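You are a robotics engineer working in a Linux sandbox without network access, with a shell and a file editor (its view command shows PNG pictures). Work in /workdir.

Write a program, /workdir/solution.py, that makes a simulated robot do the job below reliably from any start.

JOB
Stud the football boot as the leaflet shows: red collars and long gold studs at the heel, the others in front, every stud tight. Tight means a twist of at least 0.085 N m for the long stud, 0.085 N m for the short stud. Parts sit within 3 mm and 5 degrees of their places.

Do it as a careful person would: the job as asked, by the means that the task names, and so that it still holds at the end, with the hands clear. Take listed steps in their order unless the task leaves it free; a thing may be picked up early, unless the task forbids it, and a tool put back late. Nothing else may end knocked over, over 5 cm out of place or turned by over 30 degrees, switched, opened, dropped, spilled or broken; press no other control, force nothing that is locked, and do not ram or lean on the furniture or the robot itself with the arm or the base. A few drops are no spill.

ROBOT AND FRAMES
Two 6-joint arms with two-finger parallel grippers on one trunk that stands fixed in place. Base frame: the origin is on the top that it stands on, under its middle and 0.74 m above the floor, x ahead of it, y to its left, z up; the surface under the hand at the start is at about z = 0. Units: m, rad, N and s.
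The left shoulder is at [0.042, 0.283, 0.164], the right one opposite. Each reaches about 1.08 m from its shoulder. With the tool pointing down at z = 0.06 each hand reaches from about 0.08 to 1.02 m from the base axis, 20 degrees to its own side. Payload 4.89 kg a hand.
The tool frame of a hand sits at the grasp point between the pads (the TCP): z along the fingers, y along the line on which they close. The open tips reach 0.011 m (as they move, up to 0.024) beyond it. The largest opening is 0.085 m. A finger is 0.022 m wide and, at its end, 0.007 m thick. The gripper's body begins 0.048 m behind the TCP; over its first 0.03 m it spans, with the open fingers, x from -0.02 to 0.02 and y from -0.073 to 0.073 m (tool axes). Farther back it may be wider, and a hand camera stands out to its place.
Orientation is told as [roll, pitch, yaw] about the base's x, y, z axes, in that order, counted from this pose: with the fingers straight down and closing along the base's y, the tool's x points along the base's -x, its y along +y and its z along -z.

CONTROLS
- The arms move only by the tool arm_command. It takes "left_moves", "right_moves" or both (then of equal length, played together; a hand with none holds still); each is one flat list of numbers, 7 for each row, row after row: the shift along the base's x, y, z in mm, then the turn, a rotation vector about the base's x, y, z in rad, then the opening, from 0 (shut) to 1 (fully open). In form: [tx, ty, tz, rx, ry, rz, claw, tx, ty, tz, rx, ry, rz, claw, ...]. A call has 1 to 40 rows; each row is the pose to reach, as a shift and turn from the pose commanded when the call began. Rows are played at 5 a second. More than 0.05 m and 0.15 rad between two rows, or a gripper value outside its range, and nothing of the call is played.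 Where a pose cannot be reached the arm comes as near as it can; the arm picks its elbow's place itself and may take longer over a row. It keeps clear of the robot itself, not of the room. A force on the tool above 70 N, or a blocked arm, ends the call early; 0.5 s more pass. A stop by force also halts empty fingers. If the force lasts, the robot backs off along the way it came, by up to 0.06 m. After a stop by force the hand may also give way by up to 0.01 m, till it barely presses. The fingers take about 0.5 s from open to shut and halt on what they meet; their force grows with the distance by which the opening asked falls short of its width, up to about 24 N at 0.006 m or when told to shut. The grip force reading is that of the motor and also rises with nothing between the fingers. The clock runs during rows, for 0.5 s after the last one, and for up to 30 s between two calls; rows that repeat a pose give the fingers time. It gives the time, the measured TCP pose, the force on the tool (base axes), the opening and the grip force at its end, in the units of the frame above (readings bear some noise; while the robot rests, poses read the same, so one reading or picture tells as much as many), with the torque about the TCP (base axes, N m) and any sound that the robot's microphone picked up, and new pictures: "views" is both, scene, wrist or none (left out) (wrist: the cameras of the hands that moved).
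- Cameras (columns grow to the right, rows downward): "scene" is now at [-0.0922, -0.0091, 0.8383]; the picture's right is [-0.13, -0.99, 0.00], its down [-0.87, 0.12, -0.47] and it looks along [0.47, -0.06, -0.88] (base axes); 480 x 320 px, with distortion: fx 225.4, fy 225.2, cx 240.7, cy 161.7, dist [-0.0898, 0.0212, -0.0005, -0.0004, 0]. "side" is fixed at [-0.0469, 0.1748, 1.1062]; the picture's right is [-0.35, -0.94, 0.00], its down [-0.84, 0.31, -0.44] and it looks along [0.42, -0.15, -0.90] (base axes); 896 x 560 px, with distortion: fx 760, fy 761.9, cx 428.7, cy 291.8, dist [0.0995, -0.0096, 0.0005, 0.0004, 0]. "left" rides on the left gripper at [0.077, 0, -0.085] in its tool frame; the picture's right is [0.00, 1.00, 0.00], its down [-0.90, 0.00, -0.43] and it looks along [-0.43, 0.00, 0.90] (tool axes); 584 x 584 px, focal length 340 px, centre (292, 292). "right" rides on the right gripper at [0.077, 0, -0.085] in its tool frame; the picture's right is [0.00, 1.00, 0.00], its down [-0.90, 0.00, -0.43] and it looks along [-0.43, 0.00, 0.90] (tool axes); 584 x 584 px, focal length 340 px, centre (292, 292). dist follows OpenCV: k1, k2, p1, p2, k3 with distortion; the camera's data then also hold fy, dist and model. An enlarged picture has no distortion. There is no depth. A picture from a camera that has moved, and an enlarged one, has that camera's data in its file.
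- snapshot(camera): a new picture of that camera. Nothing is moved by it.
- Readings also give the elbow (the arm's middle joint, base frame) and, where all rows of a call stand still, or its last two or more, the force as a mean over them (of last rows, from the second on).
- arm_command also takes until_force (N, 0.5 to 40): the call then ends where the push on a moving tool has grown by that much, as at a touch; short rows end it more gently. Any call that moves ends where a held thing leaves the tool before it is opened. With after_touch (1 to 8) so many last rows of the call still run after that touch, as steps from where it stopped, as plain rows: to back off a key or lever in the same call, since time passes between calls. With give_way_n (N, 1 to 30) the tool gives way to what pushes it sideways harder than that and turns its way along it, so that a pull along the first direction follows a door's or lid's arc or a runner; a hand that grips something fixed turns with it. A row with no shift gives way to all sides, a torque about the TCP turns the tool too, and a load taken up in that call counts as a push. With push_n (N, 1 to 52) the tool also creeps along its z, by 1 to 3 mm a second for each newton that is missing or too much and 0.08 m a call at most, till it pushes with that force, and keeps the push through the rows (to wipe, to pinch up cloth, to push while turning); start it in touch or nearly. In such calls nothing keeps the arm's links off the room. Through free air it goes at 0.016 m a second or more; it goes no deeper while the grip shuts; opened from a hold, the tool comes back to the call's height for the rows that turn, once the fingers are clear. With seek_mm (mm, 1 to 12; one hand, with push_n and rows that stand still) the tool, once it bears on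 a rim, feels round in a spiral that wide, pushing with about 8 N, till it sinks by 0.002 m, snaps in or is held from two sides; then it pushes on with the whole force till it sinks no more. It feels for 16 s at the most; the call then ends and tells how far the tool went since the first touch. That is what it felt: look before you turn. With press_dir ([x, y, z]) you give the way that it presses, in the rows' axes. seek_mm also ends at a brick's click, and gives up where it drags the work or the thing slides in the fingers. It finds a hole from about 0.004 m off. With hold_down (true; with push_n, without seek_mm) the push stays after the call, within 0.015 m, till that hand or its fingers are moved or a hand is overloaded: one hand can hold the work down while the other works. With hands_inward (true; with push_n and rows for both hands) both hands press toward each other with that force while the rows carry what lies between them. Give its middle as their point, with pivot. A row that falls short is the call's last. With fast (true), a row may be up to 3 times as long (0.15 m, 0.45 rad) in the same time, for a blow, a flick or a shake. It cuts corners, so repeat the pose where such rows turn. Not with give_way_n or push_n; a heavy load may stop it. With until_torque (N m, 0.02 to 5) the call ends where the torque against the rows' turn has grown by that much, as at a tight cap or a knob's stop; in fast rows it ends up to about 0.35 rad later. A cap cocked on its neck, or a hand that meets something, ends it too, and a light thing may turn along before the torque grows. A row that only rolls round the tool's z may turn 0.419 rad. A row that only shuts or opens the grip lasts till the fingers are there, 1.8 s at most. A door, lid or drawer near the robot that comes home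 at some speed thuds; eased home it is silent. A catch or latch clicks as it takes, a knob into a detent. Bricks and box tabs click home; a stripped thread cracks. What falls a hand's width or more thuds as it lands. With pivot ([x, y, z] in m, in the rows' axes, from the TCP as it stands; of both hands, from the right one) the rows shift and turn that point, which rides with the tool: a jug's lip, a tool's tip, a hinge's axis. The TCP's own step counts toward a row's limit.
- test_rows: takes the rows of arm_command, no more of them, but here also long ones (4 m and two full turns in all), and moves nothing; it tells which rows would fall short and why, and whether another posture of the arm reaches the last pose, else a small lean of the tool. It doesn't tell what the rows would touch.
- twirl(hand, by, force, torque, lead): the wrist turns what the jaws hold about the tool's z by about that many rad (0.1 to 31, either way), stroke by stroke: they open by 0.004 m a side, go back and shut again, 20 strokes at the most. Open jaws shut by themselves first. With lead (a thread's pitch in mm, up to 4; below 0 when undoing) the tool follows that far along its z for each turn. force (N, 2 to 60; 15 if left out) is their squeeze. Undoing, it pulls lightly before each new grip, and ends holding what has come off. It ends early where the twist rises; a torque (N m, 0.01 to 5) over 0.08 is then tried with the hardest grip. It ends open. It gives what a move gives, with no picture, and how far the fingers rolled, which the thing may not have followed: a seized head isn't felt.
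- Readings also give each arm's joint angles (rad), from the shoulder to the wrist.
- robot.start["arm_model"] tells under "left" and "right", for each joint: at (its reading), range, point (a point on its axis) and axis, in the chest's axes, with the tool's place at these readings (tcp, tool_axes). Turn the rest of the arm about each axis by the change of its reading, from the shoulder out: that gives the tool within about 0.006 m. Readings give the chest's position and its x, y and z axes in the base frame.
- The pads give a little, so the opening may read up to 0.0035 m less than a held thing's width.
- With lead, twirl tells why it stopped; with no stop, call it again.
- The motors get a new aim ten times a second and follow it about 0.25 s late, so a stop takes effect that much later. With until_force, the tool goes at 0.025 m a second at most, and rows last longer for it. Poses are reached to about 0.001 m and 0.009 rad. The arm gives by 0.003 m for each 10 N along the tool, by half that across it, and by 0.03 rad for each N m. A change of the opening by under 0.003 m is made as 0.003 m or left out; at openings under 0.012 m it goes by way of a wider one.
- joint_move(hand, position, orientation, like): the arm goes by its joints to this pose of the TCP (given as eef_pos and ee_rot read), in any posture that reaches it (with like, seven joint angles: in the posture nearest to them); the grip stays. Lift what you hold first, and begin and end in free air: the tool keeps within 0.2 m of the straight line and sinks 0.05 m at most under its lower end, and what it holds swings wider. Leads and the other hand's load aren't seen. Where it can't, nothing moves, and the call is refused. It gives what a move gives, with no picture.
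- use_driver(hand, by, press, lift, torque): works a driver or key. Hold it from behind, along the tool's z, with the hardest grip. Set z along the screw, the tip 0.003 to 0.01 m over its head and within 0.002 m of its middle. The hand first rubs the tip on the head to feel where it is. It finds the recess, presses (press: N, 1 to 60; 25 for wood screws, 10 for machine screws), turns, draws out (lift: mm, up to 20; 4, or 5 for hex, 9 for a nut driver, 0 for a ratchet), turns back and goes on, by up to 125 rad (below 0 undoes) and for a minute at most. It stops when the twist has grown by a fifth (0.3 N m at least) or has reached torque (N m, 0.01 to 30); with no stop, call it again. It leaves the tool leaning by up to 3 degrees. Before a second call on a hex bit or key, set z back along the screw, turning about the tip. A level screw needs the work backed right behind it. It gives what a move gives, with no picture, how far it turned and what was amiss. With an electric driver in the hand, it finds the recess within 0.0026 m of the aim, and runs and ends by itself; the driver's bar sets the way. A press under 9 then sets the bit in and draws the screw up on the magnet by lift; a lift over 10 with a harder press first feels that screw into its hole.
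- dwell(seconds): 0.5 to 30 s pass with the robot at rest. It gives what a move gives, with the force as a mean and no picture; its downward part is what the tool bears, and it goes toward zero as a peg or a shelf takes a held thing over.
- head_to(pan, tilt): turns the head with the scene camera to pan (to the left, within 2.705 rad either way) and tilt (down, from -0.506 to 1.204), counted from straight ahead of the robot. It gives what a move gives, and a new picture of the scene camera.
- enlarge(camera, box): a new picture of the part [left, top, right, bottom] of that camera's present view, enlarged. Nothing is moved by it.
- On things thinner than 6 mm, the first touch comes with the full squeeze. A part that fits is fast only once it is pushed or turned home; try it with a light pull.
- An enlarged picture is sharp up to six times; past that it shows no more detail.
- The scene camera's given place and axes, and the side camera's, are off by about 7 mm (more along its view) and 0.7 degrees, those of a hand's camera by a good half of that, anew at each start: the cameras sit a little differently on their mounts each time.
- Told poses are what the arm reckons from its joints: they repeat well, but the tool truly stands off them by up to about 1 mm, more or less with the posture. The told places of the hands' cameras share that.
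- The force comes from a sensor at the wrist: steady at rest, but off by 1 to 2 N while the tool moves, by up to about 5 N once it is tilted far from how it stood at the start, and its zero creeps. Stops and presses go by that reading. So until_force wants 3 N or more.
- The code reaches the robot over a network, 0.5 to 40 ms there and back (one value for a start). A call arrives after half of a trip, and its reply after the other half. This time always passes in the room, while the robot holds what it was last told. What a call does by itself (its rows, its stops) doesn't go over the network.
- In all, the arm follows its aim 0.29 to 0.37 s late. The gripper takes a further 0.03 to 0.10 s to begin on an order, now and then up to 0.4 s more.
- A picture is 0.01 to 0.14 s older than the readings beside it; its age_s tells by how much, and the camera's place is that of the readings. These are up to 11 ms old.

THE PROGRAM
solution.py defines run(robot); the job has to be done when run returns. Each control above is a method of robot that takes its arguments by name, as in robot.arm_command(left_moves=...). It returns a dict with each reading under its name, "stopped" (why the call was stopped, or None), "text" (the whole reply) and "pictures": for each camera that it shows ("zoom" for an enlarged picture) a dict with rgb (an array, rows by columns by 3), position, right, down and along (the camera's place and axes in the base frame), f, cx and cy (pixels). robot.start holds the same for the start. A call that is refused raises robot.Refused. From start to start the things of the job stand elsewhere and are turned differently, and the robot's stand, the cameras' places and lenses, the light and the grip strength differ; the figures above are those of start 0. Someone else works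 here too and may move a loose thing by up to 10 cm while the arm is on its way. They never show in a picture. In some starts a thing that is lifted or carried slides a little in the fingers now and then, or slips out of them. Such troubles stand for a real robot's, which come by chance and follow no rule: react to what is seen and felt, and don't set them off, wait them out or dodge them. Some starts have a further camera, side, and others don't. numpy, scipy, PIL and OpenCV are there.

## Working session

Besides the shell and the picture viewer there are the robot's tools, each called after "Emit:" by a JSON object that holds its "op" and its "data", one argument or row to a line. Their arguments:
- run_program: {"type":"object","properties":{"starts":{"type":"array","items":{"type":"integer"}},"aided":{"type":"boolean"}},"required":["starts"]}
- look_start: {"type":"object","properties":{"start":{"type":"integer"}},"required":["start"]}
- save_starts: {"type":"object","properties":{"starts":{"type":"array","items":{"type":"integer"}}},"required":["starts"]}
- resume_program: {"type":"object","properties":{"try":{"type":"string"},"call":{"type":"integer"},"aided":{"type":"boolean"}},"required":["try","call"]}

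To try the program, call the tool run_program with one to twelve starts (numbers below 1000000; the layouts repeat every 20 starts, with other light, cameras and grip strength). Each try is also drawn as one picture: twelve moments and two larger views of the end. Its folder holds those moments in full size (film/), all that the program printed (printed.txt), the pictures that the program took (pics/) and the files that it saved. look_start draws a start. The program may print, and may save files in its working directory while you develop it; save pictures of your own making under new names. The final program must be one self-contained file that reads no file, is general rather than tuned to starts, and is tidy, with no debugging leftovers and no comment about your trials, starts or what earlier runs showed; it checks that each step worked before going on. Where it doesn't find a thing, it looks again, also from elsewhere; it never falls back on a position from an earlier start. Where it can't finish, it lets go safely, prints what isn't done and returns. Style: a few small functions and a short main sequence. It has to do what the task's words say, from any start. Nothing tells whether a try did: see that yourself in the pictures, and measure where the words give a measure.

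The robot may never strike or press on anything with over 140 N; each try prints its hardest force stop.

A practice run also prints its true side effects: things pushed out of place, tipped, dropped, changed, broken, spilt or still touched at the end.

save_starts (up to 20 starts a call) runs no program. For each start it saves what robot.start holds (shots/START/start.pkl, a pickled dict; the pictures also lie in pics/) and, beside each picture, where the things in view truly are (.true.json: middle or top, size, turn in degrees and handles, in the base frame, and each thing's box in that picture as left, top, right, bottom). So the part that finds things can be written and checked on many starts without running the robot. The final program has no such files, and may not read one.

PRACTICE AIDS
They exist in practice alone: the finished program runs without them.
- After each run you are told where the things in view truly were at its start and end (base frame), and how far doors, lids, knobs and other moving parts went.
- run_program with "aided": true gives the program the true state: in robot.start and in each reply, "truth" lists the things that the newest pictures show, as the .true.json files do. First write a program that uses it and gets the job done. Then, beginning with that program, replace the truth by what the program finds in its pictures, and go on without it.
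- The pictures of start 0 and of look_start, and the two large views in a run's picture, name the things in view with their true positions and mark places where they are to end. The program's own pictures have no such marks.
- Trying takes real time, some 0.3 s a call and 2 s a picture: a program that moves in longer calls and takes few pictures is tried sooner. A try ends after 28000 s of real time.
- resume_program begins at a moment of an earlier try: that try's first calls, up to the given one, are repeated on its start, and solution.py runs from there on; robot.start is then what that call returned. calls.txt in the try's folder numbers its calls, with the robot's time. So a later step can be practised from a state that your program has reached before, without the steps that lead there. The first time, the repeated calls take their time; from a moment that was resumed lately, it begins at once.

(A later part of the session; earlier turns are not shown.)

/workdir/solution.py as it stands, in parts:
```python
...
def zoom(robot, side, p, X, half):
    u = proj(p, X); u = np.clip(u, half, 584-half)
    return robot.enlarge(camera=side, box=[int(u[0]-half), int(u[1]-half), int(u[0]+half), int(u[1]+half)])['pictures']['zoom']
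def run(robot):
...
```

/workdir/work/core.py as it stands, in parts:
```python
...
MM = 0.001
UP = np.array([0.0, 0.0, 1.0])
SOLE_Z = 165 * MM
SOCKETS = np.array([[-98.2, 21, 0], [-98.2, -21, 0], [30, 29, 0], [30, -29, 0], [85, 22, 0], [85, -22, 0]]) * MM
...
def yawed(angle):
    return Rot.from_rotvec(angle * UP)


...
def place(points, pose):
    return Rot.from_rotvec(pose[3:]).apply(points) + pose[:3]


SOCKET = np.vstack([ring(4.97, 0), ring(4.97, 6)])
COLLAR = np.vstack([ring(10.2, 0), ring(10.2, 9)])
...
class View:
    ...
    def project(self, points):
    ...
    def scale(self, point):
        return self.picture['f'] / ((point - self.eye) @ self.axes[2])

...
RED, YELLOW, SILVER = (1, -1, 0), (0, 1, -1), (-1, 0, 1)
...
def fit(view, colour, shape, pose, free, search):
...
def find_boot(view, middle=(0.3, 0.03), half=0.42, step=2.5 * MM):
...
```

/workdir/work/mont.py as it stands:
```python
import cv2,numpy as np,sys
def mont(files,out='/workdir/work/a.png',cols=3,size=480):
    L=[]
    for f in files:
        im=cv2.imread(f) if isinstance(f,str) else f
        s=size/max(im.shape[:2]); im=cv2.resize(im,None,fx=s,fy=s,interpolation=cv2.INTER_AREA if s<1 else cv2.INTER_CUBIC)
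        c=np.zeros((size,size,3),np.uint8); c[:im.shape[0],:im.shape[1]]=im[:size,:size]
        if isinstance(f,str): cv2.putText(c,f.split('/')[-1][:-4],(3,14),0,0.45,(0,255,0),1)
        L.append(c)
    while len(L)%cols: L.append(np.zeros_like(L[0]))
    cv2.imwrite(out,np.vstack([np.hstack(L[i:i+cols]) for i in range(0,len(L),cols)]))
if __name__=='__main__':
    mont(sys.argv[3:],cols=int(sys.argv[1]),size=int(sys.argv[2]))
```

```bash
cd /workdir; cat > work/hand.py <<'E'

CAMERA = np.array([0.0, -0.0330, -0.1096, 0, 0, 0])


class Hand:
    def __init__(self, robot, side):
        self.robot, self.side = robot, side
        self.read(robot.start)
        camera = View(robot.start['pictures'][side])
        self.mount, self.opening = np.r_[camera.axes @ (camera.eye - self.pos), 0, 0, 0], self.width

    def read(self, reply):
        self.reply = reply
        self.pos, self.force = (np.array(reply[f'{self.side}_{k}']) for k in ('eef_pos', 'force'))
        self.rot, self.width = Rot.from_euler('xyz', reply[f'{self.side}_ee_rot']), reply[f'{self.side}_width']
        return reply

    def shift(self, by=(0, 0, 0), turn=(0, 0, 0), opening=None, step=0.04, rest=1, **options):
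        self.opening = self.opening if opening is None else opening
        count = int(max(1, np.ceil(np.linalg.norm(by) / step), np.ceil(np.linalg.norm(turn) / 0.14)))
        parts = np.minimum(np.arange(1, count + rest + 1) / count, 1)
        rows = np.c_[np.outer(parts, np.r_[np.array(by) / MM, turn]), np.full(len(parts), min(1, self.opening / 0.085))]
        return self.read(self.robot.arm_command(**{f'{self.side}_moves': rows.ravel().tolist()}, **options))

    def go(self, pos=None, rot=None, **options):
        turn = (0, 0, 0) if rot is None else (rot * self.rot.inv()).as_rotvec()
        return self.shift((0, 0, 0) if pos is None else pos - self.pos, turn, **options)

    def look(self):
        self.last = View(self.robot.snapshot(camera=self.side)['pictures'][self.side], self.pos, self.mount)
        return self.last

    def zoom(self, point, half=0.02):
        aim = self.aim()
        side = np.clip(half * aim.scale(point), 49, 290)
        middle = np.clip(aim.project(point), side, 583 - side)
        box = np.r_[middle - side, middle + side].astype(int).tolist()
        return View(self.robot.enlarge(camera=self.side, box=box)['pictures']['zoom'], self.pos, self.mount)

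    def aim(self):
        first = self.robot.start['pictures'][self.side]
        turn = self.rot * Rot.from_euler('xyz', self.robot.start[f'{self.side}_ee_rot']).inv()
        return View({**first, **{k: turn.apply(first[k]) for k in ('right', 'down', 'along')}}, self.pos, self.mount)


def upright(point, yaw=0.0):
    return np.r_[point, 0, 0, yaw]


def calibrate(hand, boot):
    seen = []
    for along, height, roll in ((0.0, 0.29, 0.0), (0.055, 0.225, 1.3), (-0.08, 0.225, -1.3), (0.055, 0.225, -1.3), (-0.06, 0.25, 1.3), (0.03, 0.24, 0)):
        hand.go(np.r_[place([along, 0, 0], boot)[:2], height], yawed(roll), rest=2)
        view = hand.look()
        if not seen:
            score, boot = find_boot(view, boot, 0.25)
        for k, socket in enumerate(place(SOCKETS, boot)):
            if np.all(abs(view.project(socket) - (292, 210)) < (260, 180)):
                pose, support = fit(view, YELLOW, SOCKET, upright(socket), (0, 1), 0.010)
                if support > 0.6:
                    seen.append((view, k, view.project(pose[:3] + 3 * MM * UP)))
    def misses(x):
        sockets = place(SOCKETS, np.r_[x[6:8], SOLE_Z + 3 * MM, 0, 0, x[8]])
        return np.concatenate([View(v.picture, v.tcp, x[:6]).project(sockets[k]) - px for v, k, px in seen])
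    best = least_squares(misses, np.r_[hand.mount, boot[[0, 1, 5]]], loss='soft_l1', f_scale=0.3, x_scale=MM)
    hand.mount = best.x[:6]
    print('calib', hand.side, len(seen), (best.x * 1000).round(2), np.median(abs(best.fun)), np.abs(best.fun).max())
    return np.r_[best.x[6:8], SOLE_Z, 0, 0, best.x[8]]


def save(n, v):
    cv2.imwrite(n + '.png', (v['rgb'] if isinstance(v, dict) else v.rgb)[:, :, ::-1])
def things(r, name): return [t for t in r['truth'] if t['name']==name]
np.set_printoptions(suppress=True, linewidth=200, precision=4)
E
cat work/core.py work/hand.py > solution.py; cat >> solution.py <<'E'
import pickle
def st(h, tag): print(tag, 'pos', h.pos, 'rot', h.rot.as_rotvec(), 'F', h.force, 'w', h.width, h.reply[h.side+'_finger_force'], h.reply['stopped'], 't', h.reply['t'])
def run(robot):
    L, R = Hand(robot,'left'), Hand(robot,'right')
    L.go([0.45,0.15,0.33], yawed(0), opening=0.032)
    R.go([0.40,-0.2,0.43], Rot.from_euler('x',1.57))
    out=[]
    for a in (0,1.57):
        L.go(None, yawed(a)); v=R.look(); save(f'hand{a}', v); out.append((v.picture, L.pos))
    pickle.dump(out,open('hand.pkl','wb'))
    L.go([0.35,0.36,0.35], yawed(0), opening=0.085); R.go([0.35,-0.25,0.35], yawed(0))
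    _, boot = find_boot(View(robot.start['pictures']['scene']))
    boot = calibrate(R, boot); R.go([R.pos[0],R.pos[1],0.3], yawed(0)); R.go([0.35,-0.25,0.3])
    bootL = calibrate(L, boot); L.go([L.pos[0],L.pos[1],0.3], yawed(0))
    print(repr(L.mount), repr(R.mount), repr(boot), repr(bootL))
    red = np.array(things(robot.start,'red stud collar')[0]['centre']); red[2]=0.009
    L.go([red[0],red[1],0.3], opening=0.032)
    L.go(red+[0.03,0,0.06]); v=L.zoom(red); save('c1', v)
    pose, sup = fit(v, RED, COLLAR, upright(red), (0,1), 0.005); print(pose, sup)
    L.go(pose[:3]+[0,0,0.045]); st(L,'above')
    L.go(pose[:3]+[0,0,0.045]); st(L,'above')
    L.shift([0,0,-0.03], until_force=4); st(L,'touch'); print(L.reply['text'])
    L.shift([0,0,0.002]); st(L,'up')
    L.shift(opening=0.0); st(L,'grip'); save('c2', L.zoom(red))
    L.shift([0,0,0.03]); st(L,'lift'); save('c3', L.zoom(red+[0,0,0.03]))
    L.go([L.pos[0],L.pos[1],0.24])
    s = place(SOCKETS, bootL)[0]
    L.go(s+[0,0,0.06]); st(L,'hover'); v=L.zoom(s+[0,0,0.015],0.03); save('c4', v)
    pose, sup = fit(v, YELLOW, SOCKET, upright(s), (0,1), 0.005); print(pose, sup, s)
    L.go(pose[:3]+[0,0,0.036]); st(L,'above')
    L.go(pose[:3]+[0,0,0.036]); st(L,'above')
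    L.shift([0,0,-0.02], until_force=4); st(L,'touch'); save('c5', L.zoom(s))
    L.shift(opening=0.03); st(L,'open')
    L.shift([0,0,0.04]); save('c6', L.zoom(s))
    L.go([0.35,0.36,0.33])
    print(L.reply['truth'] if 'truth' in L.reply else None)
E
```

```text
(no output)
```

Emit:
{"op": "run_program", "data": {
  "starts": [1],
  "aided": true
}}

```text
start 1: the program ran to its end; ended at 92 s after 57 calls; force stops 0; side effects: none; picture: runs/005_start1/film.png
truly, at the start (base frame, m): football boot middle [0.352, 0.093, 0.086], turned -82.0 degrees; red stud collar middle [0.348, 0.377, 0.014], turned -171.0 degrees; red stud collar middle [0.324, 0.275, 0.014], turned -49.0 degrees; yellow stud collar middle [0.305, 0.375, 0.014], turned -90.0 degrees; yellow stud collar middle [0.305, 0.33, 0.014], turned -90.0 degrees; yellow stud collar middle [0.365, 0.33, 0.014], turned -90.0 degrees; yellow stud collar middle [0.365, 0.285, 0.014], turned -90.0 degrees; long stud middle [0.309, -0.192, 0.025], turned -88.0 degrees; long stud middle [0.371, -0.235, 0.025], turned -88.0 degrees; short stud middle [0.308, -0.147, 0.023], turned -88.0 degrees; short stud middle [0.368, -0.145, 0.023], turned -88.0 degrees; short stud middle [0.369, -0.19, 0.023], turned -88.0 degrees; short stud middle [0.311, -0.237, 0.023], turned -88.0 degrees; boot leaflet middle [0.57, 0.38, 0.133], turned -91.0 degrees; stud board middle [0.339, -0.191, 0.01], turned -88.0 degrees; collar board middle [0.335, 0.33, 0.005], turned -90.0 degrees
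truly, at the end (base frame, m): football boot middle [0.352, 0.093, 0.086], turned -82.0 degrees; red stud collar middle [0.36, 0.193, 0.17], turned -171.0 degrees; red stud collar middle [0.324, 0.275, 0.014], turned -49.0 degrees; yellow stud collar middle [0.305, 0.375, 0.014], turned -90.0 degrees; yellow stud collar middle [0.305, 0.33, 0.014], turned -90.0 degrees; yellow stud collar middle [0.365, 0.33, 0.014], turned -90.0 degrees; yellow stud collar middle [0.365, 0.285, 0.014], turned -90.0 degrees; long stud middle [0.309, -0.192, 0.025], turned -88.0 degrees; long stud middle [0.371, -0.235, 0.025], turned -88.0 degrees; short stud middle [0.308, -0.147, 0.023], turned -88.0 degrees; short stud middle [0.368, -0.145, 0.023], turned -88.0 degrees; short stud middle [0.369, -0.19, 0.023], turned -88.0 degrees; short stud middle [0.311, -0.237, 0.023], turned -88.0 degrees; stud board middle [0.339, -0.191, 0.01], turned -88.0 degrees; boot leaflet middle [0.57, 0.38, 0.133], turned -91.0 degrees; collar board middle [0.335, 0.33, 0.005], turned -90.0 degrees
 the commanded pose now lies on the row's line, as far along as the tool got t 87.8
open pos [0.3591 0.1927 0.1896] rot [-0.002  0.002 -0.007] F [-0.3  0.5  0.7] w 0.0299 0.1 None t 89.2
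[{'name': 'football boot', 'centre': [0.352, 0.093, 0.086], 'size': [0.275, 0.11, 0.171], 'yaw': -82.0, 'tilt': 0, 'foot_top_z': [0.0, 0.171]}, {'name': 'red stud collar', 'centre': [0.36, 0.193, 0.17], 'size': [0.021, 0.02, 0.009], 'yaw': -171.0, 'tilt': 0, 'foot_top_z': [0.165, 0.174]}, {'name': 'red stud collar', 'centre': [0.324, 0.275, 0.014], 'size': [0.021, 0.02, 0.009], 'yaw': -49.0, 'tilt': 0, 'foot_top_z': [0.009, 0.018]}, {'name': 'yellow stud collar', 'centre': [0.305, 0.375, 0.014], 'size': [0.021, 0.02, 0.009], 'yaw': -90.0, 'tilt': 0, 'foot_top_z': [0.009, 0.018]}, {'name': 'yellow stud collar', 'centre': [0.305, 0.33, 0.014], 'size': [0.021, 0.02, 0.009], 'yaw': -90.0, 'tilt': 0, 'foot_top_z': [0.009, 0.018]}, {'name': 'yellow stud collar', 'centre': [0.365, 0.33, 0.014], 'size': [0.021, 0.02, 0.009], 'yaw': -90.0, 'tilt': 0, 'foot_top_z': [0.009, 0.018]}, {'name': 'yellow stud collar', 'centre': [0.365, 0.285, 0.014], 'size': [0.021, 0.02, 0.009], 'yaw': -90.0, 'tilt': 0, 'foot_top_z': [0.009, 0.018]}, {'name': 'long stud', 'centre': [0.309, -0.192, 0.025], 'size': [0.014, 0.016, 0.025], 'yaw': -88.0, 'tilt': 0, 'foot_top_z': [0.012, 0.037]}, {'name': 'long stud', 'centre': [0.371, -0.235, 0.025], 'size': [0.014, 0.016, 0.025], 'yaw': -88.0, 'tilt': 0, 'foot_top_z': [0.012, 0.037]}, {'name': 'short stud', 'centre': [0.308, -0.147, 0.023], 'size': [0.014, 0.016, 0.021], 'yaw': -88.0, 'tilt': 0, 'foot_top_z': [0.012, 0.033]}, {'name': 'short stud', 'centre': [0.368, -0.145, 0.023], 'size': [0.014, 0.016, 0.021], 'yaw': -88.0, 'tilt': 0, 'foot_top_z': [0.012, 0.033]}, {'name': 'short stud', 'centre': [0.369, -0.19, 0.023], 'size': [0.014, 0.016, 0.021], 'yaw': -88.0, 'tilt': 0, 'foot_top_z': [0.012, 0.033]}, {'name': 'short stud', 'centre': [0.311, -0.237,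 0.023], 'size': [0.014, 0.016, 0.021], 'yaw': -88.0, 'tilt': 0, 'foot_top_z': [0.012, 0.033]}, {'name': 'stud board', 'centre': [0.339, -0.191, 0.01], 'size': [0.15, 0.13, 0.02], 'yaw': -88.0, 'tilt': 0, 'foot_top_z': [0.0, 0.02]}, {'name': 'boot leaflet', 'centre': [0.57, 0.38, 0.133], 'size': [0.42, 0.193, 0.265], 'yaw': -91.0, 'tilt': 0, 'foot_top_z': [0.0, 0.265]}, {'name': 'collar board', 'centre': [0.335, 0.33, 0.005], 'size': [0.15, 0.13, 0.009], 'yaw': -90.0, 'tilt': 0, 'foot_top_z': [0.0, 0.009]}]
```

```bash
cd /workdir/runs/005_start1; grep -v '^\[{' printed.txt | cut -c1-330; python3 /workdir/work/mont.py 4 400 hand0.png hand1.57.png c?.png
```

```text
calib right 26 [  -2.6   -33.22 -106.04    0.12   -4.78    1.21  352.41   92.74 4849.59] 0.17828702965806542 0.5237553371334229
calib left 13 [   2.59  -35.1  -115.52    4.43   -3.24    4.93  351.69   93.33 4854.89] 0.19650542556496475 0.9483836804446923
array([ 0.0026, -0.0351, -0.1155,  0.0044, -0.0032,  0.0049]) array([-0.0026, -0.0332, -0.106 ,  0.0001, -0.0048,  0.0012]) array([0.3524, 0.0927, 0.165 , 0.    , 0.    , 4.8496]) array([0.3517, 0.0933, 0.165 , 0.    , 0.    , 4.8549])
[0.3474 0.3769 0.009  0.     0.     0.    ] 0.4583333333333333
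above pos [0.3478 0.3764 0.0536] rot [-0.002  0.002 -0.007] F [0.3 0.6 0.3] w 0.032 0.0 None t 74.0
above pos [0.3476 0.3774 0.0547] rot [-0.002  0.002 -0.007] F [ 0.5  0.1 -0.5] w 0.032 0.1 None t 75.0
touch pos [0.3473 0.3774 0.0321] rot [-0.002  0.002 -0.007] F [0.1 0.2 1.7] w 0.032 0.0 stopped in row 2 (left hand): the force on the tool changed by as much as was asked; the commanded pose now lies on the row's line, as far along as the tool got t 76.9
t: 76.9
left_eef_pos: [0.3473, 0.3774, 0.0321]
left_ee_rot: [-0.002, 0.002, -0.007]
left_force: [0.1, 0.2, 1.7]
left_torque: [-0.05, -0.04, 0.0]
left_width: 0.032
left_finger_force: 0.0
left_joint angles: [-0.333, -0.206, 0.0, 2.672, 2.463, 1.571, -0.34]
left_elbow: [-0.0202, 0.385, 0.5801]
right_eef_pos: [0.3502, -0.2501, 0.2996]
right_ee_rot: [-0.005, 0.005, 0.005]
right_force: [0.4, 0.4, 0.4]
right_torque: [-0.07, 0.05, 0.01]
right_width: 0.0853
right_finger_force: 0.1
right_joint angles: [0.122, -0.442, 0.0, 2.028, 1.58, 1.574, 0.119]
right_elbow: [-0.1211, -0.4348, 0.5481]
left joints allow a turn about the tool's z of: [2.618, -3.316]
chest position: [-0.0, -0.0, 0.1641]
chest axes: [[1.0, 0.0, 0.0], [0.0, 1.0, 0.0], [0.0, 0.0, 1.0]]
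head pan, tilt: [0.272, 1.065]
stopped in row 2 (left hand): the force on the tool changed by as much as was asked; the commanded pose now lies on the row's line, as far along as the tool got
up pos [0.3472 0.3774 0.0336] rot [-0.002  0.003 -0.007] F [0.  0.2 0.3] w 0.032 0.0 None t 78.0
grip pos [0.3472 0.3774 0.0336] rot [-0.002  0.003 -0.007] F [0.2 0.  0.6] w 0.0209 22.0 None t 79.3
lift pos [0.3471 0.3772 0.0641] rot [-0.002  0.003 -0.007] F [ 0.6 -0.6  0.3] w 0.0209 21.9 None t 80.4
hover pos [0.3585 0.1938 0.2244] rot [-0.002  0.003 -0.007] F [0.4 0.7 0.1] w 0.0209 21.7 None t 84.2
[0.359  0.1929 0.165  0.     0.     0.    ] 0.9861111111111112 [0.3585 0.1935 0.165 ]
above pos [0.3588 0.1929 0.2012] rot [-0.002  0.002 -0.007] F [-0.2  0.4  0.2] w 0.0209 21.5 None t 85.3
above pos [0.3588 0.193  0.2013] rot [-0.002  0.003 -0.007] F [-0.2  0.5  0.3] w 0.0209 21.9 None t 86.4
touch pos [0.3592 0.1927 0.1896] rot [-0.002  0.002 -0.007] F [0.  0.4 1.8] w 0.0209 22.2 stopped in row 2 (left hand): the force on the tool changed by as much as was asked; the commanded pose now lies on the row's line, as far along as the tool got t 87.8
open pos [0.3591 0.1927 0.1896] rot [-0.002  0.002 -0.007] F [-0.3  0.5  0.7] w 0.0299 0.1 None t 89.2
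```

View /workdir/work/a.png

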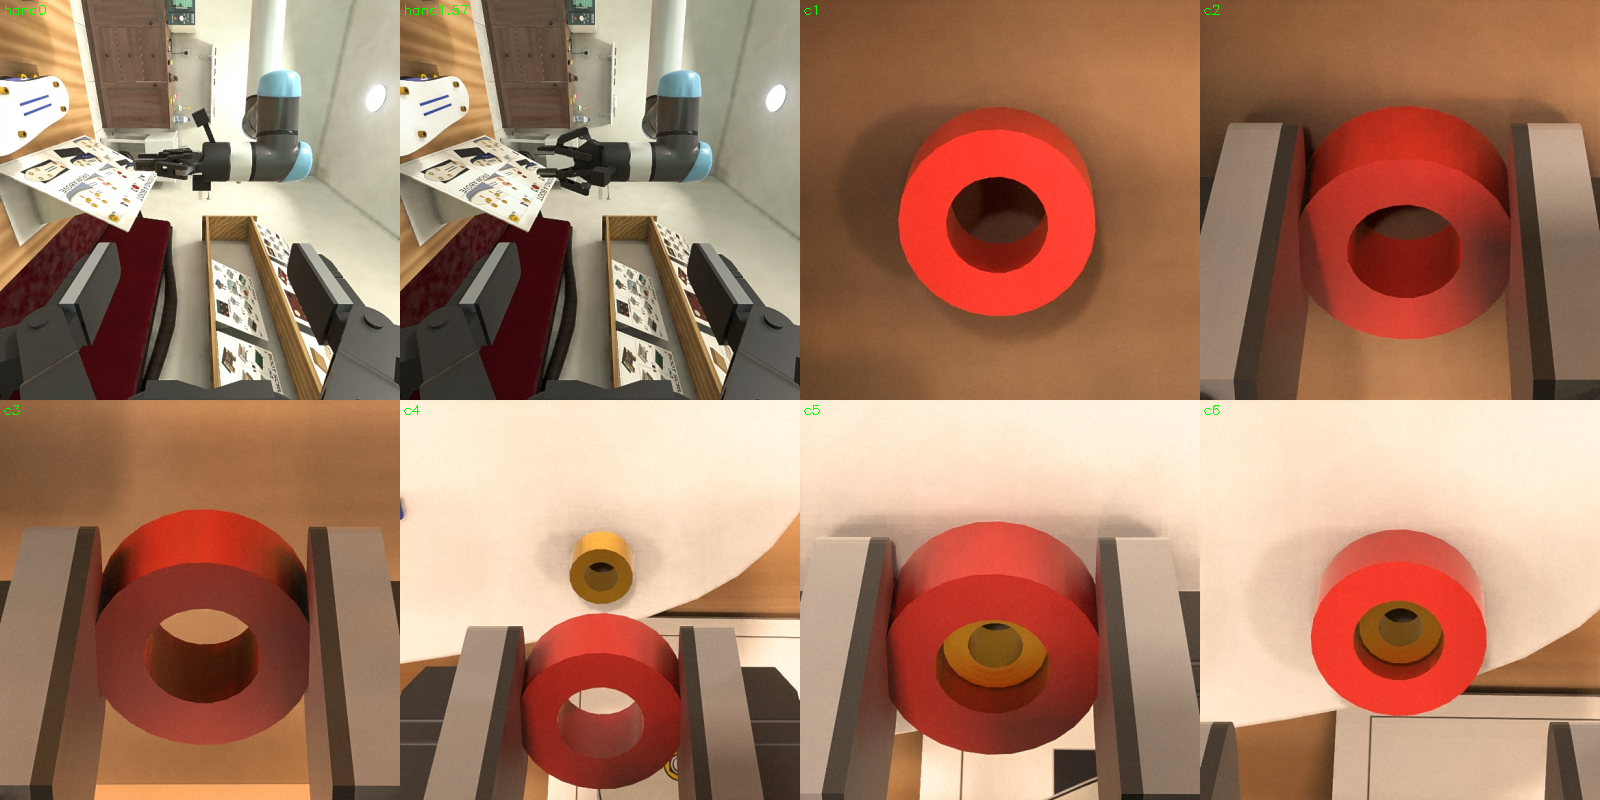

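```bash
cd /workdir; cat > work/t4.py <<'E'
import sys,pickle; sys.path.insert(0,'work')
from core import *
D=pickle.load(open('runs/005_start1/hand.pkl','rb'))
o=[]
for p,tcp in D:
    v=View(p); xs,zs=np.meshgrid(np.arange(-.16,.16,.0005),np.arange(.33,-.04,-.0005))
    px=v.project(np.stack([xs,0*xs,zs],-1)+tcp).astype(np.float32)
    im=cv2.remap(v.rgb,px,None,cv2.INTER_CUBIC)[:,:,::-1].copy()
    for x in range(-160,160,20): cv2.line(im,(320+2*x,0),(320+2*x,800),(0,255,0) if x else (0,0,255),1); cv2.putText(im,str(x),(320+2*x,730),0,.35,(0,0,255))
    for z in range(-20,330,20): cv2.line(im,(0,660-2*z),(640,660-2*z),(0,255,0) if z else (0,0,255),1); cv2.putText(im,str(z),(0,660-2*z),0,.4,(0,0,255))
    o.append(im)
cv2.imwrite('work/a.png',np.hstack(o))
E
python3 work/t4.py
cat work/core.py work/hand.py > solution.py; cat >> solution.py <<'E'
def run(robot):
    R = Hand(robot,'right')
    R.go([0.38,0.0,0.25], yawed(0), opening=0.02, rest=2)
    p0=R.pos.copy(); c=np.zeros(3)
    print('open loop small steps')
    for d in [(0.3,0,0)]*5+[(-0.3,0,0)]*5+[(0,0.3,0)]*5+[(0,-0.3,0)]*5+[(0,0,0)]*3+[(0,0,-5)]*3+[(0,0,5)]*3:
        R.shift(np.array(d)*MM); c+=d; print(c, (R.pos-p0)/MM, R.rot.as_rotvec())
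    print('turns')
    for d in [(0,0,0.005)]*4+[(0.004,0,0)]*3+[(0,0,0.02),(0,0,-0.02)]:
        R.shift(turn=d); print(d,(R.pos-p0)/MM, R.rot.as_rotvec())
    rng=np.random.default_rng(0)
    for k in range(8):
        t=np.array([0.33,0.0,0.25])+rng.uniform(-.06,.06,3)*[1,1,0.2]
        e=[]
        R.go(t+[0,0,0.03],yawed(0)); e.append((R.pos-t-[0,0,.03])/MM)
        R.go(t+[0,0,0.01],yawed(0)); e.append((R.pos-t-[0,0,.01])/MM)
        for i in range(3): R.go(t,yawed(0)); e.append((R.pos-t)/MM)
        R.shift([0,0,-0.01],until_force=4); e.append((R.pos-t+[0,0,.01])/MM)
        print(*np.round(e,1), R.rot.as_rotvec())
E
```

```text
(no output)
```

View /workdir/work/a.png

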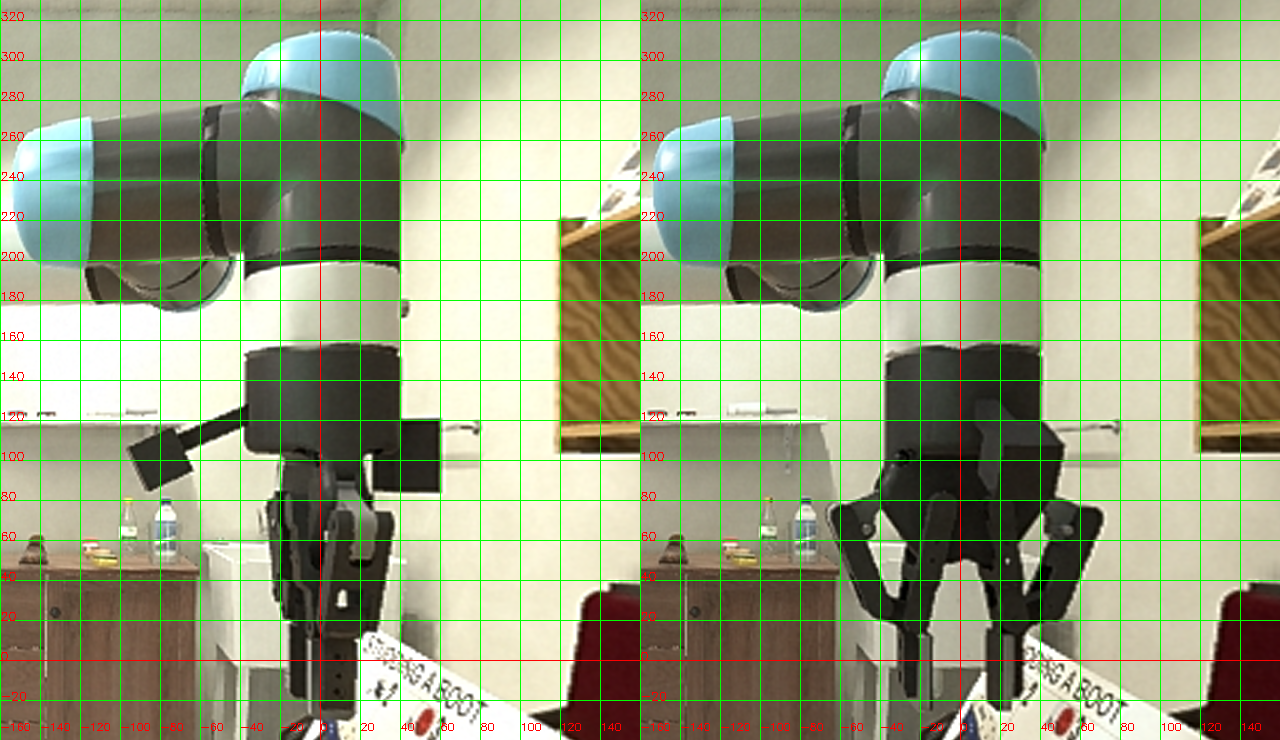

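Emit:
{"op": "run_program", "data": {
  "starts": [1]
}}

```text
start 1: the program ran to its end; ended at 99 s after 87 calls; force stops 0; side effects: none; picture: runs/006_start1/film.png
truly, at the start (base frame, m): football boot middle [0.352, 0.093, 0.086], turned -82.0 degrees; red stud collar middle [0.348, 0.377, 0.014], turned -171.0 degrees; red stud collar middle [0.324, 0.275, 0.014], turned -49.0 degrees; yellow stud collar middle [0.305, 0.375, 0.014], turned -90.0 degrees; yellow stud collar middle [0.305, 0.33, 0.014], turned -90.0 degrees; yellow stud collar middle [0.365, 0.33, 0.014], turned -90.0 degrees; yellow stud collar middle [0.365, 0.285, 0.014], turned -90.0 degrees; long stud middle [0.309, -0.192, 0.025], turned -88.0 degrees; long stud middle [0.371, -0.235, 0.025], turned -88.0 degrees; short stud middle [0.308, -0.147, 0.023], turned -88.0 degrees; short stud middle [0.368, -0.145, 0.023], turned -88.0 degrees; short stud middle [0.369, -0.19, 0.023], turned -88.0 degrees; short stud middle [0.311, -0.237, 0.023], turned -88.0 degrees; boot leaflet middle [0.57, 0.38, 0.133], turned -91.0 degrees; stud board middle [0.339, -0.191, 0.01], turned -88.0 degrees; collar board middle [0.335, 0.33, 0.005], turned -90.0 degrees
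truly, at the end (base frame, m): football boot middle [0.352, 0.093, 0.086], turned -82.0 degrees; red stud collar middle [0.348, 0.377, 0.014], turned -171.0 degrees; red stud collar middle [0.324, 0.275, 0.014], turned -49.0 degrees; yellow stud collar middle [0.305, 0.375, 0.014], turned -90.0 degrees; yellow stud collar middle [0.305, 0.33, 0.014], turned -90.0 degrees; yellow stud collar middle [0.365, 0.33, 0.014], turned -90.0 degrees; yellow stud collar middle [0.365, 0.285, 0.014], turned -90.0 degrees; long stud middle [0.309, -0.192, 0.025], turned -88.0 degrees; long stud middle [0.371, -0.235, 0.025], turned -88.0 degrees; short stud middle [0.308, -0.147, 0.023], turned -88.0 degrees; short stud middle [0.368, -0.145, 0.023], turned -88.0 degrees; short stud middle [0.369, -0.19, 0.023], turned -88.0 degrees; short stud middle [0.311, -0.237, 0.023], turned -88.0 degrees; boot leaflet middle [0.57, 0.38, 0.133], turned -91.0 degrees; stud board middle [0.339, -0.191, 0.01], turned -88.0 degrees; collar board middle [0.335, 0.33, 0.005], turned -90.0 degrees
0. 0. 0.]
[1.2 0.  0. ] [1.1 0.3 0. ] [0. 0. 0.]
[0.9 0.  0. ] [ 1.1  0.3 -0.1] [0. 0. 0.]
[0.6 0.  0. ] [ 1.1  0.3 -0.1] [0. 0. 0.]
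[0.3 0.  0. ] [ 1.1  0.3 -0.1] [0. 0. 0.]
[-0.  0.  0.] [0.  0.2 0. ] [0. 0. 0.]
[-0.   0.3  0. ] [0.1 0.2 0. ] [0. 0. 0.]
[-0.   0.6  0. ] [0.1 0.2 0. ] [0. 0. 0.]
[-0.   0.9  0. ] [-0.2  0.9 -0.1] [0. 0. 0.]
[-0.   1.2  0. ] [-0.2  0.9  0. ] [0. 0. 0.]
[-0.   1.5  0. ] [-0.2  0.9  0. ] [0. 0. 0.]
[-0.   1.2  0. ] [-0.2  0.9  0. ] [0. 0. 0.]
[-0.   0.9  0. ] [-0.2  0.9  0. ] [0. 0. 0.]
[-0.   0.6  0. ] [-0.2  0.9  0. ] [0. 0. 0.]
[-0.   0.3  0. ] [ 0.1 -0.1 -0.1] [0. 0. 0.]
[-0. -0.  0.] [ 0.1  0.  -0.1] [0. 0. 0.]
[-0. -0.  0.] [ 0.1  0.  -0.1] [0. 0. 0.]
[-0. -0.  0.] [ 0.1  0.  -0.1] [0. 0. 0.]
[-0. -0.  0.] [ 0.1  0.  -0.1] [0. 0. 0.]
[-0. -0. -5.] [ 0.1  0.3 -5.3] [0. 0. 0.]
[ -0.  -0. -10.] [  0.2   0.1 -10.1] [0. 0. 0.]
[ -0.  -0. -15.] [  0.2   0.2 -15.5] [0. 0. 0.]
[ -0.  -0. -10.] [  0.1   0.  -10.2] [0. 0. 0.]
[-0. -0. -5.] [ 0.1  0.1 -5.2] [0. 0. 0.]
[-0. -0.  0.] [ 0.   0.3 -0.1] [0. 0. 0.]
turns
(0, 0, 0.005) [ 0.   0.3 -0.1] [0.    0.    0.009]
(0, 0, 0.005) [ 0.   0.3 -0.1] [0.    0.    0.009]
(0, 0, 0.005) [ 0.   0.3 -0.2] [0.    0.    0.017]
(0, 0, 0.005) [ 0.   0.3 -0.2] [0.    0.    0.017]
(0.004, 0, 0) [ 0.   0.3 -0.2] [0.    0.    0.017]
(0.004, 0, 0) [ 0.   0.2 -0.2] [0.009  0.0041 0.018 ]
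(0.004, 0, 0) [ 0.   0.2 -0.2] [0.009  0.0041 0.018 ]
(0, 0, 0.02) [ 0.   0.2 -0.3] [0.0089 0.0042 0.038 ]
(0, 0, -0.02) [ 0.   0.2 -0.3] [0.008  0.0041 0.021 ]
[ 0.2 -0.2 -0.2] [0.5 0.1 0.5] [-0.6 -0.1 -0.2] [0.4 0.4 0. ] [-0.5  0.1 -0.2] [-0.2 -0.9 -0.2] [ 0.005 -0.005  0.002]
[-0.2  0.4 -0.2] [0.  0.2 0.1] [0.1 0.3 0.1] [ 0.1 -0.3  0.1] [ 0.1 -0.3  0.1] [ 0.4 -0.1  0.4] [-0.005 -0.005  0.003]
[-0.6  0.2 -1.1] [-0.2 -0.5  0.9] [ 0.3  0.5 -0.3] [ 0.3 -0.6  0.4] [0.2 0.7 0.5] [-0.4  0.4 -0.5] [ 0.002  0.005 -0.005]
[ 0.2 -0.6  0. ] [-0.1  0.5  0.3] [-0.1  0.5  0.2] [ 0.2 -0.6  0.4] [-0.1  0.7 -0.8] [-0.1  0.5 -0.8] [-0.005 -0.005 -0.005]
[-0.6 -0.2  0.1] [ 0.4 -0.  -0. ] [ 0.3 -0.   0.6] [ 0.3 -0.1 -0.6] [ 0.3 -0.2  0.4] [-0.6 -0.2  0.4] [0.002 0.002 0.003]
[ 0.2 -0.1  0.1] [ 0.   0.3 -0.4] [ 0.3  0.4 -0.1] [-0.1 -0.5  0. ] [-0.3 -0.5 -0.2] [-0.2  0.1  0.3] [ 0.002 -0.004  0.   ]
[-0.1 -0.1 -0.1] [0.2 0.1 0.2] [ 0.1  0.3 -0.5] [0.  0.2 0.7] [-0.4 -0.8 -0.6] [-0.3 -0.8 -0.6] [-0.005  0.     0.   ]
[-0.   0.6 -0. ] [ 0.1 -0.3 -0.3] [ 0.1 -0.1  0.3] [ 0.1 -0.1  0.2] [-0.2  0.8  0.5] [-0.1  0.6  0.2] [0.002 0.    0.   ]
```

```bash
cd /workdir; head -8 runs/006_start1/printed.txt
cat work/core.py work/hand.py > solution.py; cat >> solution.py <<'E'
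def run(robot):
    R = Hand(robot,'right')
    t=np.array([0.38,0.0,0.25])
    R.go(t, yawed(0), opening=0.02, rest=2)
    c=np.zeros(3)
    rng=np.random.default_rng(0)
    def rows(*P):
        global c
        R.read(robot.arm_command(right_moves=[float(v) for p in P for v in (*p,0,0,0,0.235)]))
    for name,pre in (('direct',None),('via2z',(0,0,2)),('via3z',(0,0,3)),('via6z',(0,0,6)),('via3x',(3,0,0))):
        E=[]
        for k in range(10):
            n=rng.uniform(-1.5,1.5,3); d=n-c
            if pre is None: rows(d,d)
            else: rows(d+pre,d+pre,d,d)
            c=n; E.append((R.pos-t)/MM-c)
            print(name,n.round(2),((R.pos-t)/MM).round(2),E[-1].round(2),R.rot.as_rotvec())
        print(name,np.mean(E,0),np.std(E,0))
E
```

```text
open loop small steps
[0.3 0.  0. ] [0.1 0.  0.1] [0. 0. 0.]
[0.6 0.  0. ] [ 1.2  0.3 -0.1] [0. 0. 0.]
[0.9 0.  0. ] [1.1 0.3 0. ] [0. 0. 0.]
[1.2 0.  0. ] [ 1.1  0.3 -0.1] [0. 0. 0.]
[1.5 0.  0. ] [ 1.1  0.3 -0.1] [0. 0. 0.]
[1.2 0.  0. ] [1.1 0.3 0. ] [0. 0. 0.]
[0.9 0.  0. ] [ 1.1  0.3 -0.1] [0. 0. 0.]
```

Emit:
{"op": "run_program", "data": {
  "starts": [1],
  "aided": true
}}

```text
start 1: the program ran to its end; ended at 72 s after 51 calls; force stops 0; side effects: none; picture: runs/007_start1/film.png
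truly, at the start (base frame, m): football boot middle [0.352, 0.093, 0.086], turned -82.0 degrees; red stud collar middle [0.348, 0.377, 0.014], turned -171.0 degrees; red stud collar middle [0.324, 0.275, 0.014], turned -49.0 degrees; yellow stud collar middle [0.305, 0.375, 0.014], turned -90.0 degrees; yellow stud collar middle [0.305, 0.33, 0.014], turned -90.0 degrees; yellow stud collar middle [0.365, 0.33, 0.014], turned -90.0 degrees; yellow stud collar middle [0.365, 0.285, 0.014], turned -90.0 degrees; long stud middle [0.309, -0.192, 0.025], turned -88.0 degrees; long stud middle [0.371, -0.235, 0.025], turned -88.0 degrees; short stud middle [0.308, -0.147, 0.023], turned -88.0 degrees; short stud middle [0.368, -0.145, 0.023], turned -88.0 degrees; short stud middle [0.369, -0.19, 0.023], turned -88.0 degrees; short stud middle [0.311, -0.237, 0.023], turned -88.0 degrees; boot leaflet middle [0.57, 0.38, 0.133], turned -91.0 degrees; stud board middle [0.339, -0.191, 0.01], turned -88.0 degrees; collar board middle [0.335, 0.33, 0.005], turned -90.0 degrees
truly, at the end (base frame, m): football boot middle [0.352, 0.093, 0.086], turned -82.0 degrees; red stud collar middle [0.348, 0.377, 0.014], turned -171.0 degrees; red stud collar middle [0.324, 0.275, 0.014], turned -49.0 degrees; yellow stud collar middle [0.305, 0.375, 0.014], turned -90.0 degrees; yellow stud collar middle [0.305, 0.33, 0.014], turned -90.0 degrees; yellow stud collar middle [0.365, 0.33, 0.014], turned -90.0 degrees; yellow stud collar middle [0.365, 0.285, 0.014], turned -90.0 degrees; long stud middle [0.309, -0.192, 0.025], turned -88.0 degrees; long stud middle [0.371, -0.235, 0.025], turned -88.0 degrees; short stud middle [0.308, -0.147, 0.023], turned -88.0 degrees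; short stud middle [0.368, -0.145, 0.023], turned -88.0 degrees; short stud middle [0.369, -0.19, 0.023], turned -88.0 degrees; short stud middle [0.311, -0.237, 0.023], turned -88.0 degrees; boot leaflet middle [0.57, 0.38, 0.133], turned -91.0 degrees; stud board middle [0.339, -0.191, 0.01], turned -88.0 degrees; collar board middle [0.335, 0.33, 0.005], turned -90.0 degrees
 -0.25  0.55] [0. 0. 0.]
via2z [ 0.89 -0.81 -1.34] [ 0.8 -1.1 -0.7] [-0.09 -0.29  0.64] [0. 0. 0.]
via2z [ 0.1718 -0.1891  0.3408] [0.2714 0.201  0.2256]
via3z [-0.29 -0.9  -1.23] [ 0.  -1.2 -0.7] [ 0.29 -0.3   0.53] [0. 0. 0.]
via3z [ 0.24 -0.6   0.52] [ 0.7 -0.9  0.8] [ 0.46 -0.3   0.28] [0. 0. 0.]
via3z [-0.9   1.33 -0.4 ] [-0.7  0.9 -0.2] [ 0.2  -0.43  0.2 ] [0. 0. 0.]
via3z [-1.18  0.39  1.28] [-0.8 -0.2  2. ] [ 0.38 -0.59  0.72] [0. 0. 0.]
via3z [-0.18  1.36 -0.  ] [-0.2  1.5  0. ] [-0.02  0.14  0.  ] [0. 0. 0.]
via3z [-0.22  0.36  1.49] [0.2 0.3 2.1] [ 0.42 -0.06  0.61] [0. 0. 0.]
via3z [ 1.35 -0.12  0.77] [ 1.5 -0.5  0.9] [ 0.15 -0.38  0.13] [0. 0. 0.]
via3z [-0.01  0.09  0.86] [ 0.8 -0.4  0.9] [ 0.81 -0.49  0.04] [0. 0. 0.]
via3z [-0.26  0.7   0.63] [0.6 0.8 0.8] [0.86 0.1  0.17] [0. 0. 0.]
via3z [ 1.3  -1.16  0.69] [ 1.9 -0.9  1. ] [0.6  0.26 0.31] [0. 0. 0.]
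via3z [ 0.4154 -0.2046  0.2999] [0.2661 0.2761 0.2323]
via6z [ 1.28  1.4  -1.46] [ 1.5  0.8 -1.1] [ 0.22 -0.6   0.36] [0. 0. 0.]
via6z [1.09 1.44 1.37] [1.7 1.2 1.9] [ 0.61 -0.24  0.53] [0. 0. 0.]
via6z [-1.05  1.42  1.17] [-0.7  1.5  1.5] [0.35 0.08 0.33] [0. 0. 0.]
via6z [ 0.97 -0.06 -0.8 ] [ 1.4 -0.2 -0.5] [ 0.43 -0.14  0.3 ] [0. 0. 0.]
via6z [ 0.91  1.27 -0.7 ] [ 1.2  1.  -0.7] [ 0.29 -0.27  0.  ] [0. 0. 0.]
via6z [ 0.12 -0.17  1.29] [ 0.3 -0.6  1.8] [ 0.18 -0.43  0.51] [0. 0. 0.]
via6z [-1.38  0.7   0.34] [-0.7  0.2  1.2] [ 0.68 -0.5   0.86] [0. 0. 0.]
via6z [-1.41  0.66 -1.45] [-0.3  0.5 -1.1] [ 1.11 -0.16  0.35] [0. 0. 0.]
via6z [0.77 0.04 1.29] [0.9 0.1 1.6] [0.13 0.06 0.31] [0. 0. 0.]
via6z [-1.3   1.02 -1.3 ] [-0.6  0.6 -0.8] [ 0.7  -0.42  0.5 ] [0. 0. 0.]
via6z [ 0.4712 -0.262   0.4047] [0.2902 0.2179 0.2077]
via3x [-0.47 -0.21  1.4 ] [-0.1 -0.2  1.1] [ 0.37  0.01 -0.3 ] [0. 0. 0.]
via3x [ 0.19 -0.72 -0.77] [ 1.1 -1.1 -1. ] [ 0.91 -0.38 -0.23] [0. 0. 0.]
via3x [ 1.16 -0.82 -1.13] [ 2.  -0.9 -0.5] [ 0.84 -0.08  0.63] [0. 0. 0.]
via3x [-0.64  0.26  0.16] [-0.3 -0.4  0.5] [ 0.34 -0.66  0.34] [0. 0. 0.]
via3x [ 0.93  0.18 -0.63] [ 1.6  0.1 -0.2] [ 0.67 -0.08  0.43] [0. 0. 0.]
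via3x [-0.26  0.95  0.38] [0.3 0.8 1. ] [ 0.56 -0.15  0.62] [0. 0. 0.]
via3x [ 1.38 -0.39  0.16] [ 1.6 -0.6  0.8] [ 0.22 -0.21  0.64] [0. 0. 0.]
via3x [ 0.28  1.04 -1.06] [ 1.3  0.7 -1.1] [ 1.02 -0.34 -0.04] [0. 0. 0.]
via3x [-0.28  1.23 -1.37] [ 0.   0.6 -1. ] [ 0.28 -0.63  0.37] [0. 0. 0.]
via3x [ 0.97 -0.25  0.99] [1.5 0.2 1.3] [0.53 0.45 0.31] [0. 0. 0.]
via3x [ 0.5737 -0.2068  0.2783] [0.2649 0.3081 0.3306]
```

```bash
cd /workdir; cat runs/007_start1/printed.txt
```

```text
direct [ 0.41 -0.69 -1.38] [ 0.2 -1.1 -1. ] [-0.21 -0.41  0.38] [0. 0. 0.]
direct [-1.45  0.94  1.24] [-1.5  0.6  1.2] [-0.05 -0.34 -0.04] [0. 0. 0.]
direct [0.32 0.69 0.13] [0.8 0.3 0.2] [ 0.48 -0.39  0.07] [ 0.     0.    -0.002]
direct [ 1.31  0.95 -1.49] [ 1.4  0.5 -0.8] [ 0.09 -0.45  0.69] [0. 0. 0.]
direct [ 1.07 -1.4   0.69] [ 1.  -1.6  0.9] [-0.07 -0.2   0.21] [0. 0. 0.]
direct [-0.97  1.09  0.12] [-0.8  1.2  0.1] [ 0.17  0.11 -0.02] [0. 0. 0.]
direct [-0.6  -0.23 -1.42] [-0.5  0.1 -1.2] [0.1  0.33 0.22] [0. 0. 0.]
direct [-1.13  0.51  0.44] [-0.4  0.   0.9] [ 0.73 -0.51  0.46] [0. 0. 0.]
direct [ 0.35 -0.35  1.49] [ 0.7 -0.7  1.6] [ 0.35 -0.35  0.11] [0. 0. 0.]
direct [1.44 0.56 0.45] [1.2 0.7 1. ] [-0.24  0.14  0.55] [0. 0. 0.]
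direct [ 0.1355 -0.2063  0.2617] [0.2934 0.2788 0.2359]
via2z [ 0.57 -0.33 -1.09] [ 0.6 -0.5 -0.4] [ 0.03 -0.17  0.69] [0. 0. 0.]
via2z [ 0.66  0.08 -0.57] [ 0.5 -0.5 -0.4] [-0.16 -0.58  0.17] [0. 0. 0.]
via2z [-0.04  1.17  1.3 ] [0.4 1.1 1.8] [ 0.44 -0.07  0.5 ] [0. 0. 0.]
via2z [-0.43  0.21 -0.53] [-0.4 -0.2 -0.4] [ 0.03 -0.41  0.13] [0. 0. 0.]
via2z [ 0.28 -0.49 -0.33] [ 0.5 -0.6 -0.1] [ 0.22 -0.11  0.23] [0. 0. 0.]
via2z [ 1.17 -0.82  0.37] [ 1.9 -0.9  0.7] [ 0.73 -0.08  0.33] [0. 0. 0.]
via2z [-1.25  1.    0.86] [-0.9  1.2  0.9] [0.35 0.2  0.04] [0. 0. 0.]
via2z [-0.78  1.13 -1.32] [-0.9  1.  -1.2] [-0.12 -0.13  0.12] [0. 0. 0.]
via2z [-0.49 -1.05 -0.15] [-0.2 -1.3  0.4] [ 0.29 -0.25  0.55] [0. 0. 0.]
via2z [ 0.89 -0.81 -1.34] [ 0.8 -1.1 -0.7] [-0.09 -0.29  0.64] [0. 0. 0.]
via2z [ 0.1718 -0.1891  0.3408] [0.2714 0.201  0.2256]
via3z [-0.29 -0.9  -1.23] [ 0.  -1.2 -0.7] [ 0.29 -0.3   0.53] [0. 0. 0.]
via3z [ 0.24 -0.6   0.52] [ 0.7 -0.9  0.8] [ 0.46 -0.3   0.28] [0. 0. 0.]
via3z [-0.9   1.33 -0.4 ] [-0.7  0.9 -0.2] [ 0.2  -0.43  0.2 ] [0. 0. 0.]
via3z [-1.18  0.39  1.28] [-0.8 -0.2  2. ] [ 0.38 -0.59  0.72] [0. 0. 0.]
via3z [-0.18  1.36 -0.  ] [-0.2  1.5  0. ] [-0.02  0.14  0.  ] [0. 0. 0.]
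via3z [-0.22  0.36  1.49] [0.2 0.3 2.1] [ 0.42 -0.06  0.61] [0. 0. 0.]
via3z [ 1.35 -0.12  0.77] [ 1.5 -0.5  0.9] [ 0.15 -0.38  0.13] [0. 0. 0.]
via3z [-0.01  0.09  0.86] [ 0.8 -0.4  0.9] [ 0.81 -0.49  0.04] [0. 0. 0.]
via3z [-0.26  0.7   0.63] [0.6 0.8 0.8] [0.86 0.1  0.17] [0. 0. 0.]
via3z [ 1.3  -1.16  0.69] [ 1.9 -0.9  1. ] [0.6  0.26 0.31] [0. 0. 0.]
via3z [ 0.4154 -0.2046  0.2999] [0.2661 0.2761 0.2323]
via6z [ 1.28  1.4  -1.46] [ 1.5  0.8 -1.1] [ 0.22 -0.6   0.36] [0. 0. 0.]
via6z [1.09 1.44 1.37] [1.7 1.2 1.9] [ 0.61 -0.24  0.53] [0. 0. 0.]
via6z [-1.05  1.42  1.17] [-0.7  1.5  1.5] [0.35 0.08 0.33] [0. 0. 0.]
via6z [ 0.97 -0.06 -0.8 ] [ 1.4 -0.2 -0.5] [ 0.43 -0.14  0.3 ] [0. 0. 0.]
via6z [ 0.91  1.27 -0.7 ] [ 1.2  1.  -0.7] [ 0.29 -0.27  0.  ] [0. 0. 0.]
via6z [ 0.12 -0.17  1.29] [ 0.3 -0.6  1.8] [ 0.18 -0.43  0.51] [0. 0. 0.]
via6z [-1.38  0.7   0.34] [-0.7  0.2  1.2] [ 0.68 -0.5   0.86] [0. 0. 0.]
via6z [-1.41  0.66 -1.45] [-0.3  0.5 -1.1] [ 1.11 -0.16  0.35] [0. 0. 0.]
via6z [0.77 0.04 1.29] [0.9 0.1 1.6] [0.13 0.06 0.31] [0. 0. 0.]
via6z [-1.3   1.02 -1.3 ] [-0.6  0.6 -0.8] [ 0.7  -0.42  0.5 ] [0. 0. 0.]
via6z [ 0.4712 -0.262   0.4047] [0.2902 0.2179 0.2077]
via3x [-0.47 -0.21  1.4 ] [-0.1 -0.2  1.1] [ 0.37  0.01 -0.3 ] [0. 0. 0.]
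via3x [ 0.19 -0.72 -0.77] [ 1.1 -1.1 -1. ] [ 0.91 -0.38 -0.23] [0. 0. 0.]
via3x [ 1.16 -0.82 -1.13] [ 2.  -0.9 -0.5] [ 0.84 -0.08  0.63] [0. 0. 0.]
via3x [-0.64  0.26  0.16] [-0.3 -0.4  0.5] [ 0.34 -0.66  0.34] [0. 0. 0.]
via3x [ 0.93  0.18 -0.63] [ 1.6  0.1 -0.2] [ 0.67 -0.08  0.43] [0. 0. 0.]
via3x [-0.26  0.95  0.38] [0.3 0.8 1. ] [ 0.56 -0.15  0.62] [0. 0. 0.]
via3x [ 1.38 -0.39  0.16] [ 1.6 -0.6  0.8] [ 0.22 -0.21  0.64] [0. 0. 0.]
via3x [ 0.28  1.04 -1.06] [ 1.3  0.7 -1.1] [ 1.02 -0.34 -0.04] [0. 0. 0.]
via3x [-0.28  1.23 -1.37] [ 0.   0.6 -1. ] [ 0.28 -0.63  0.37] [0. 0. 0.]
via3x [ 0.97 -0.25  0.99] [1.5 0.2 1.3] [0.53 0.45 0.31] [0. 0. 0.]
via3x [ 0.5737 -0.2068  0.2783] [0.2649 0.3081 0.3306]
```

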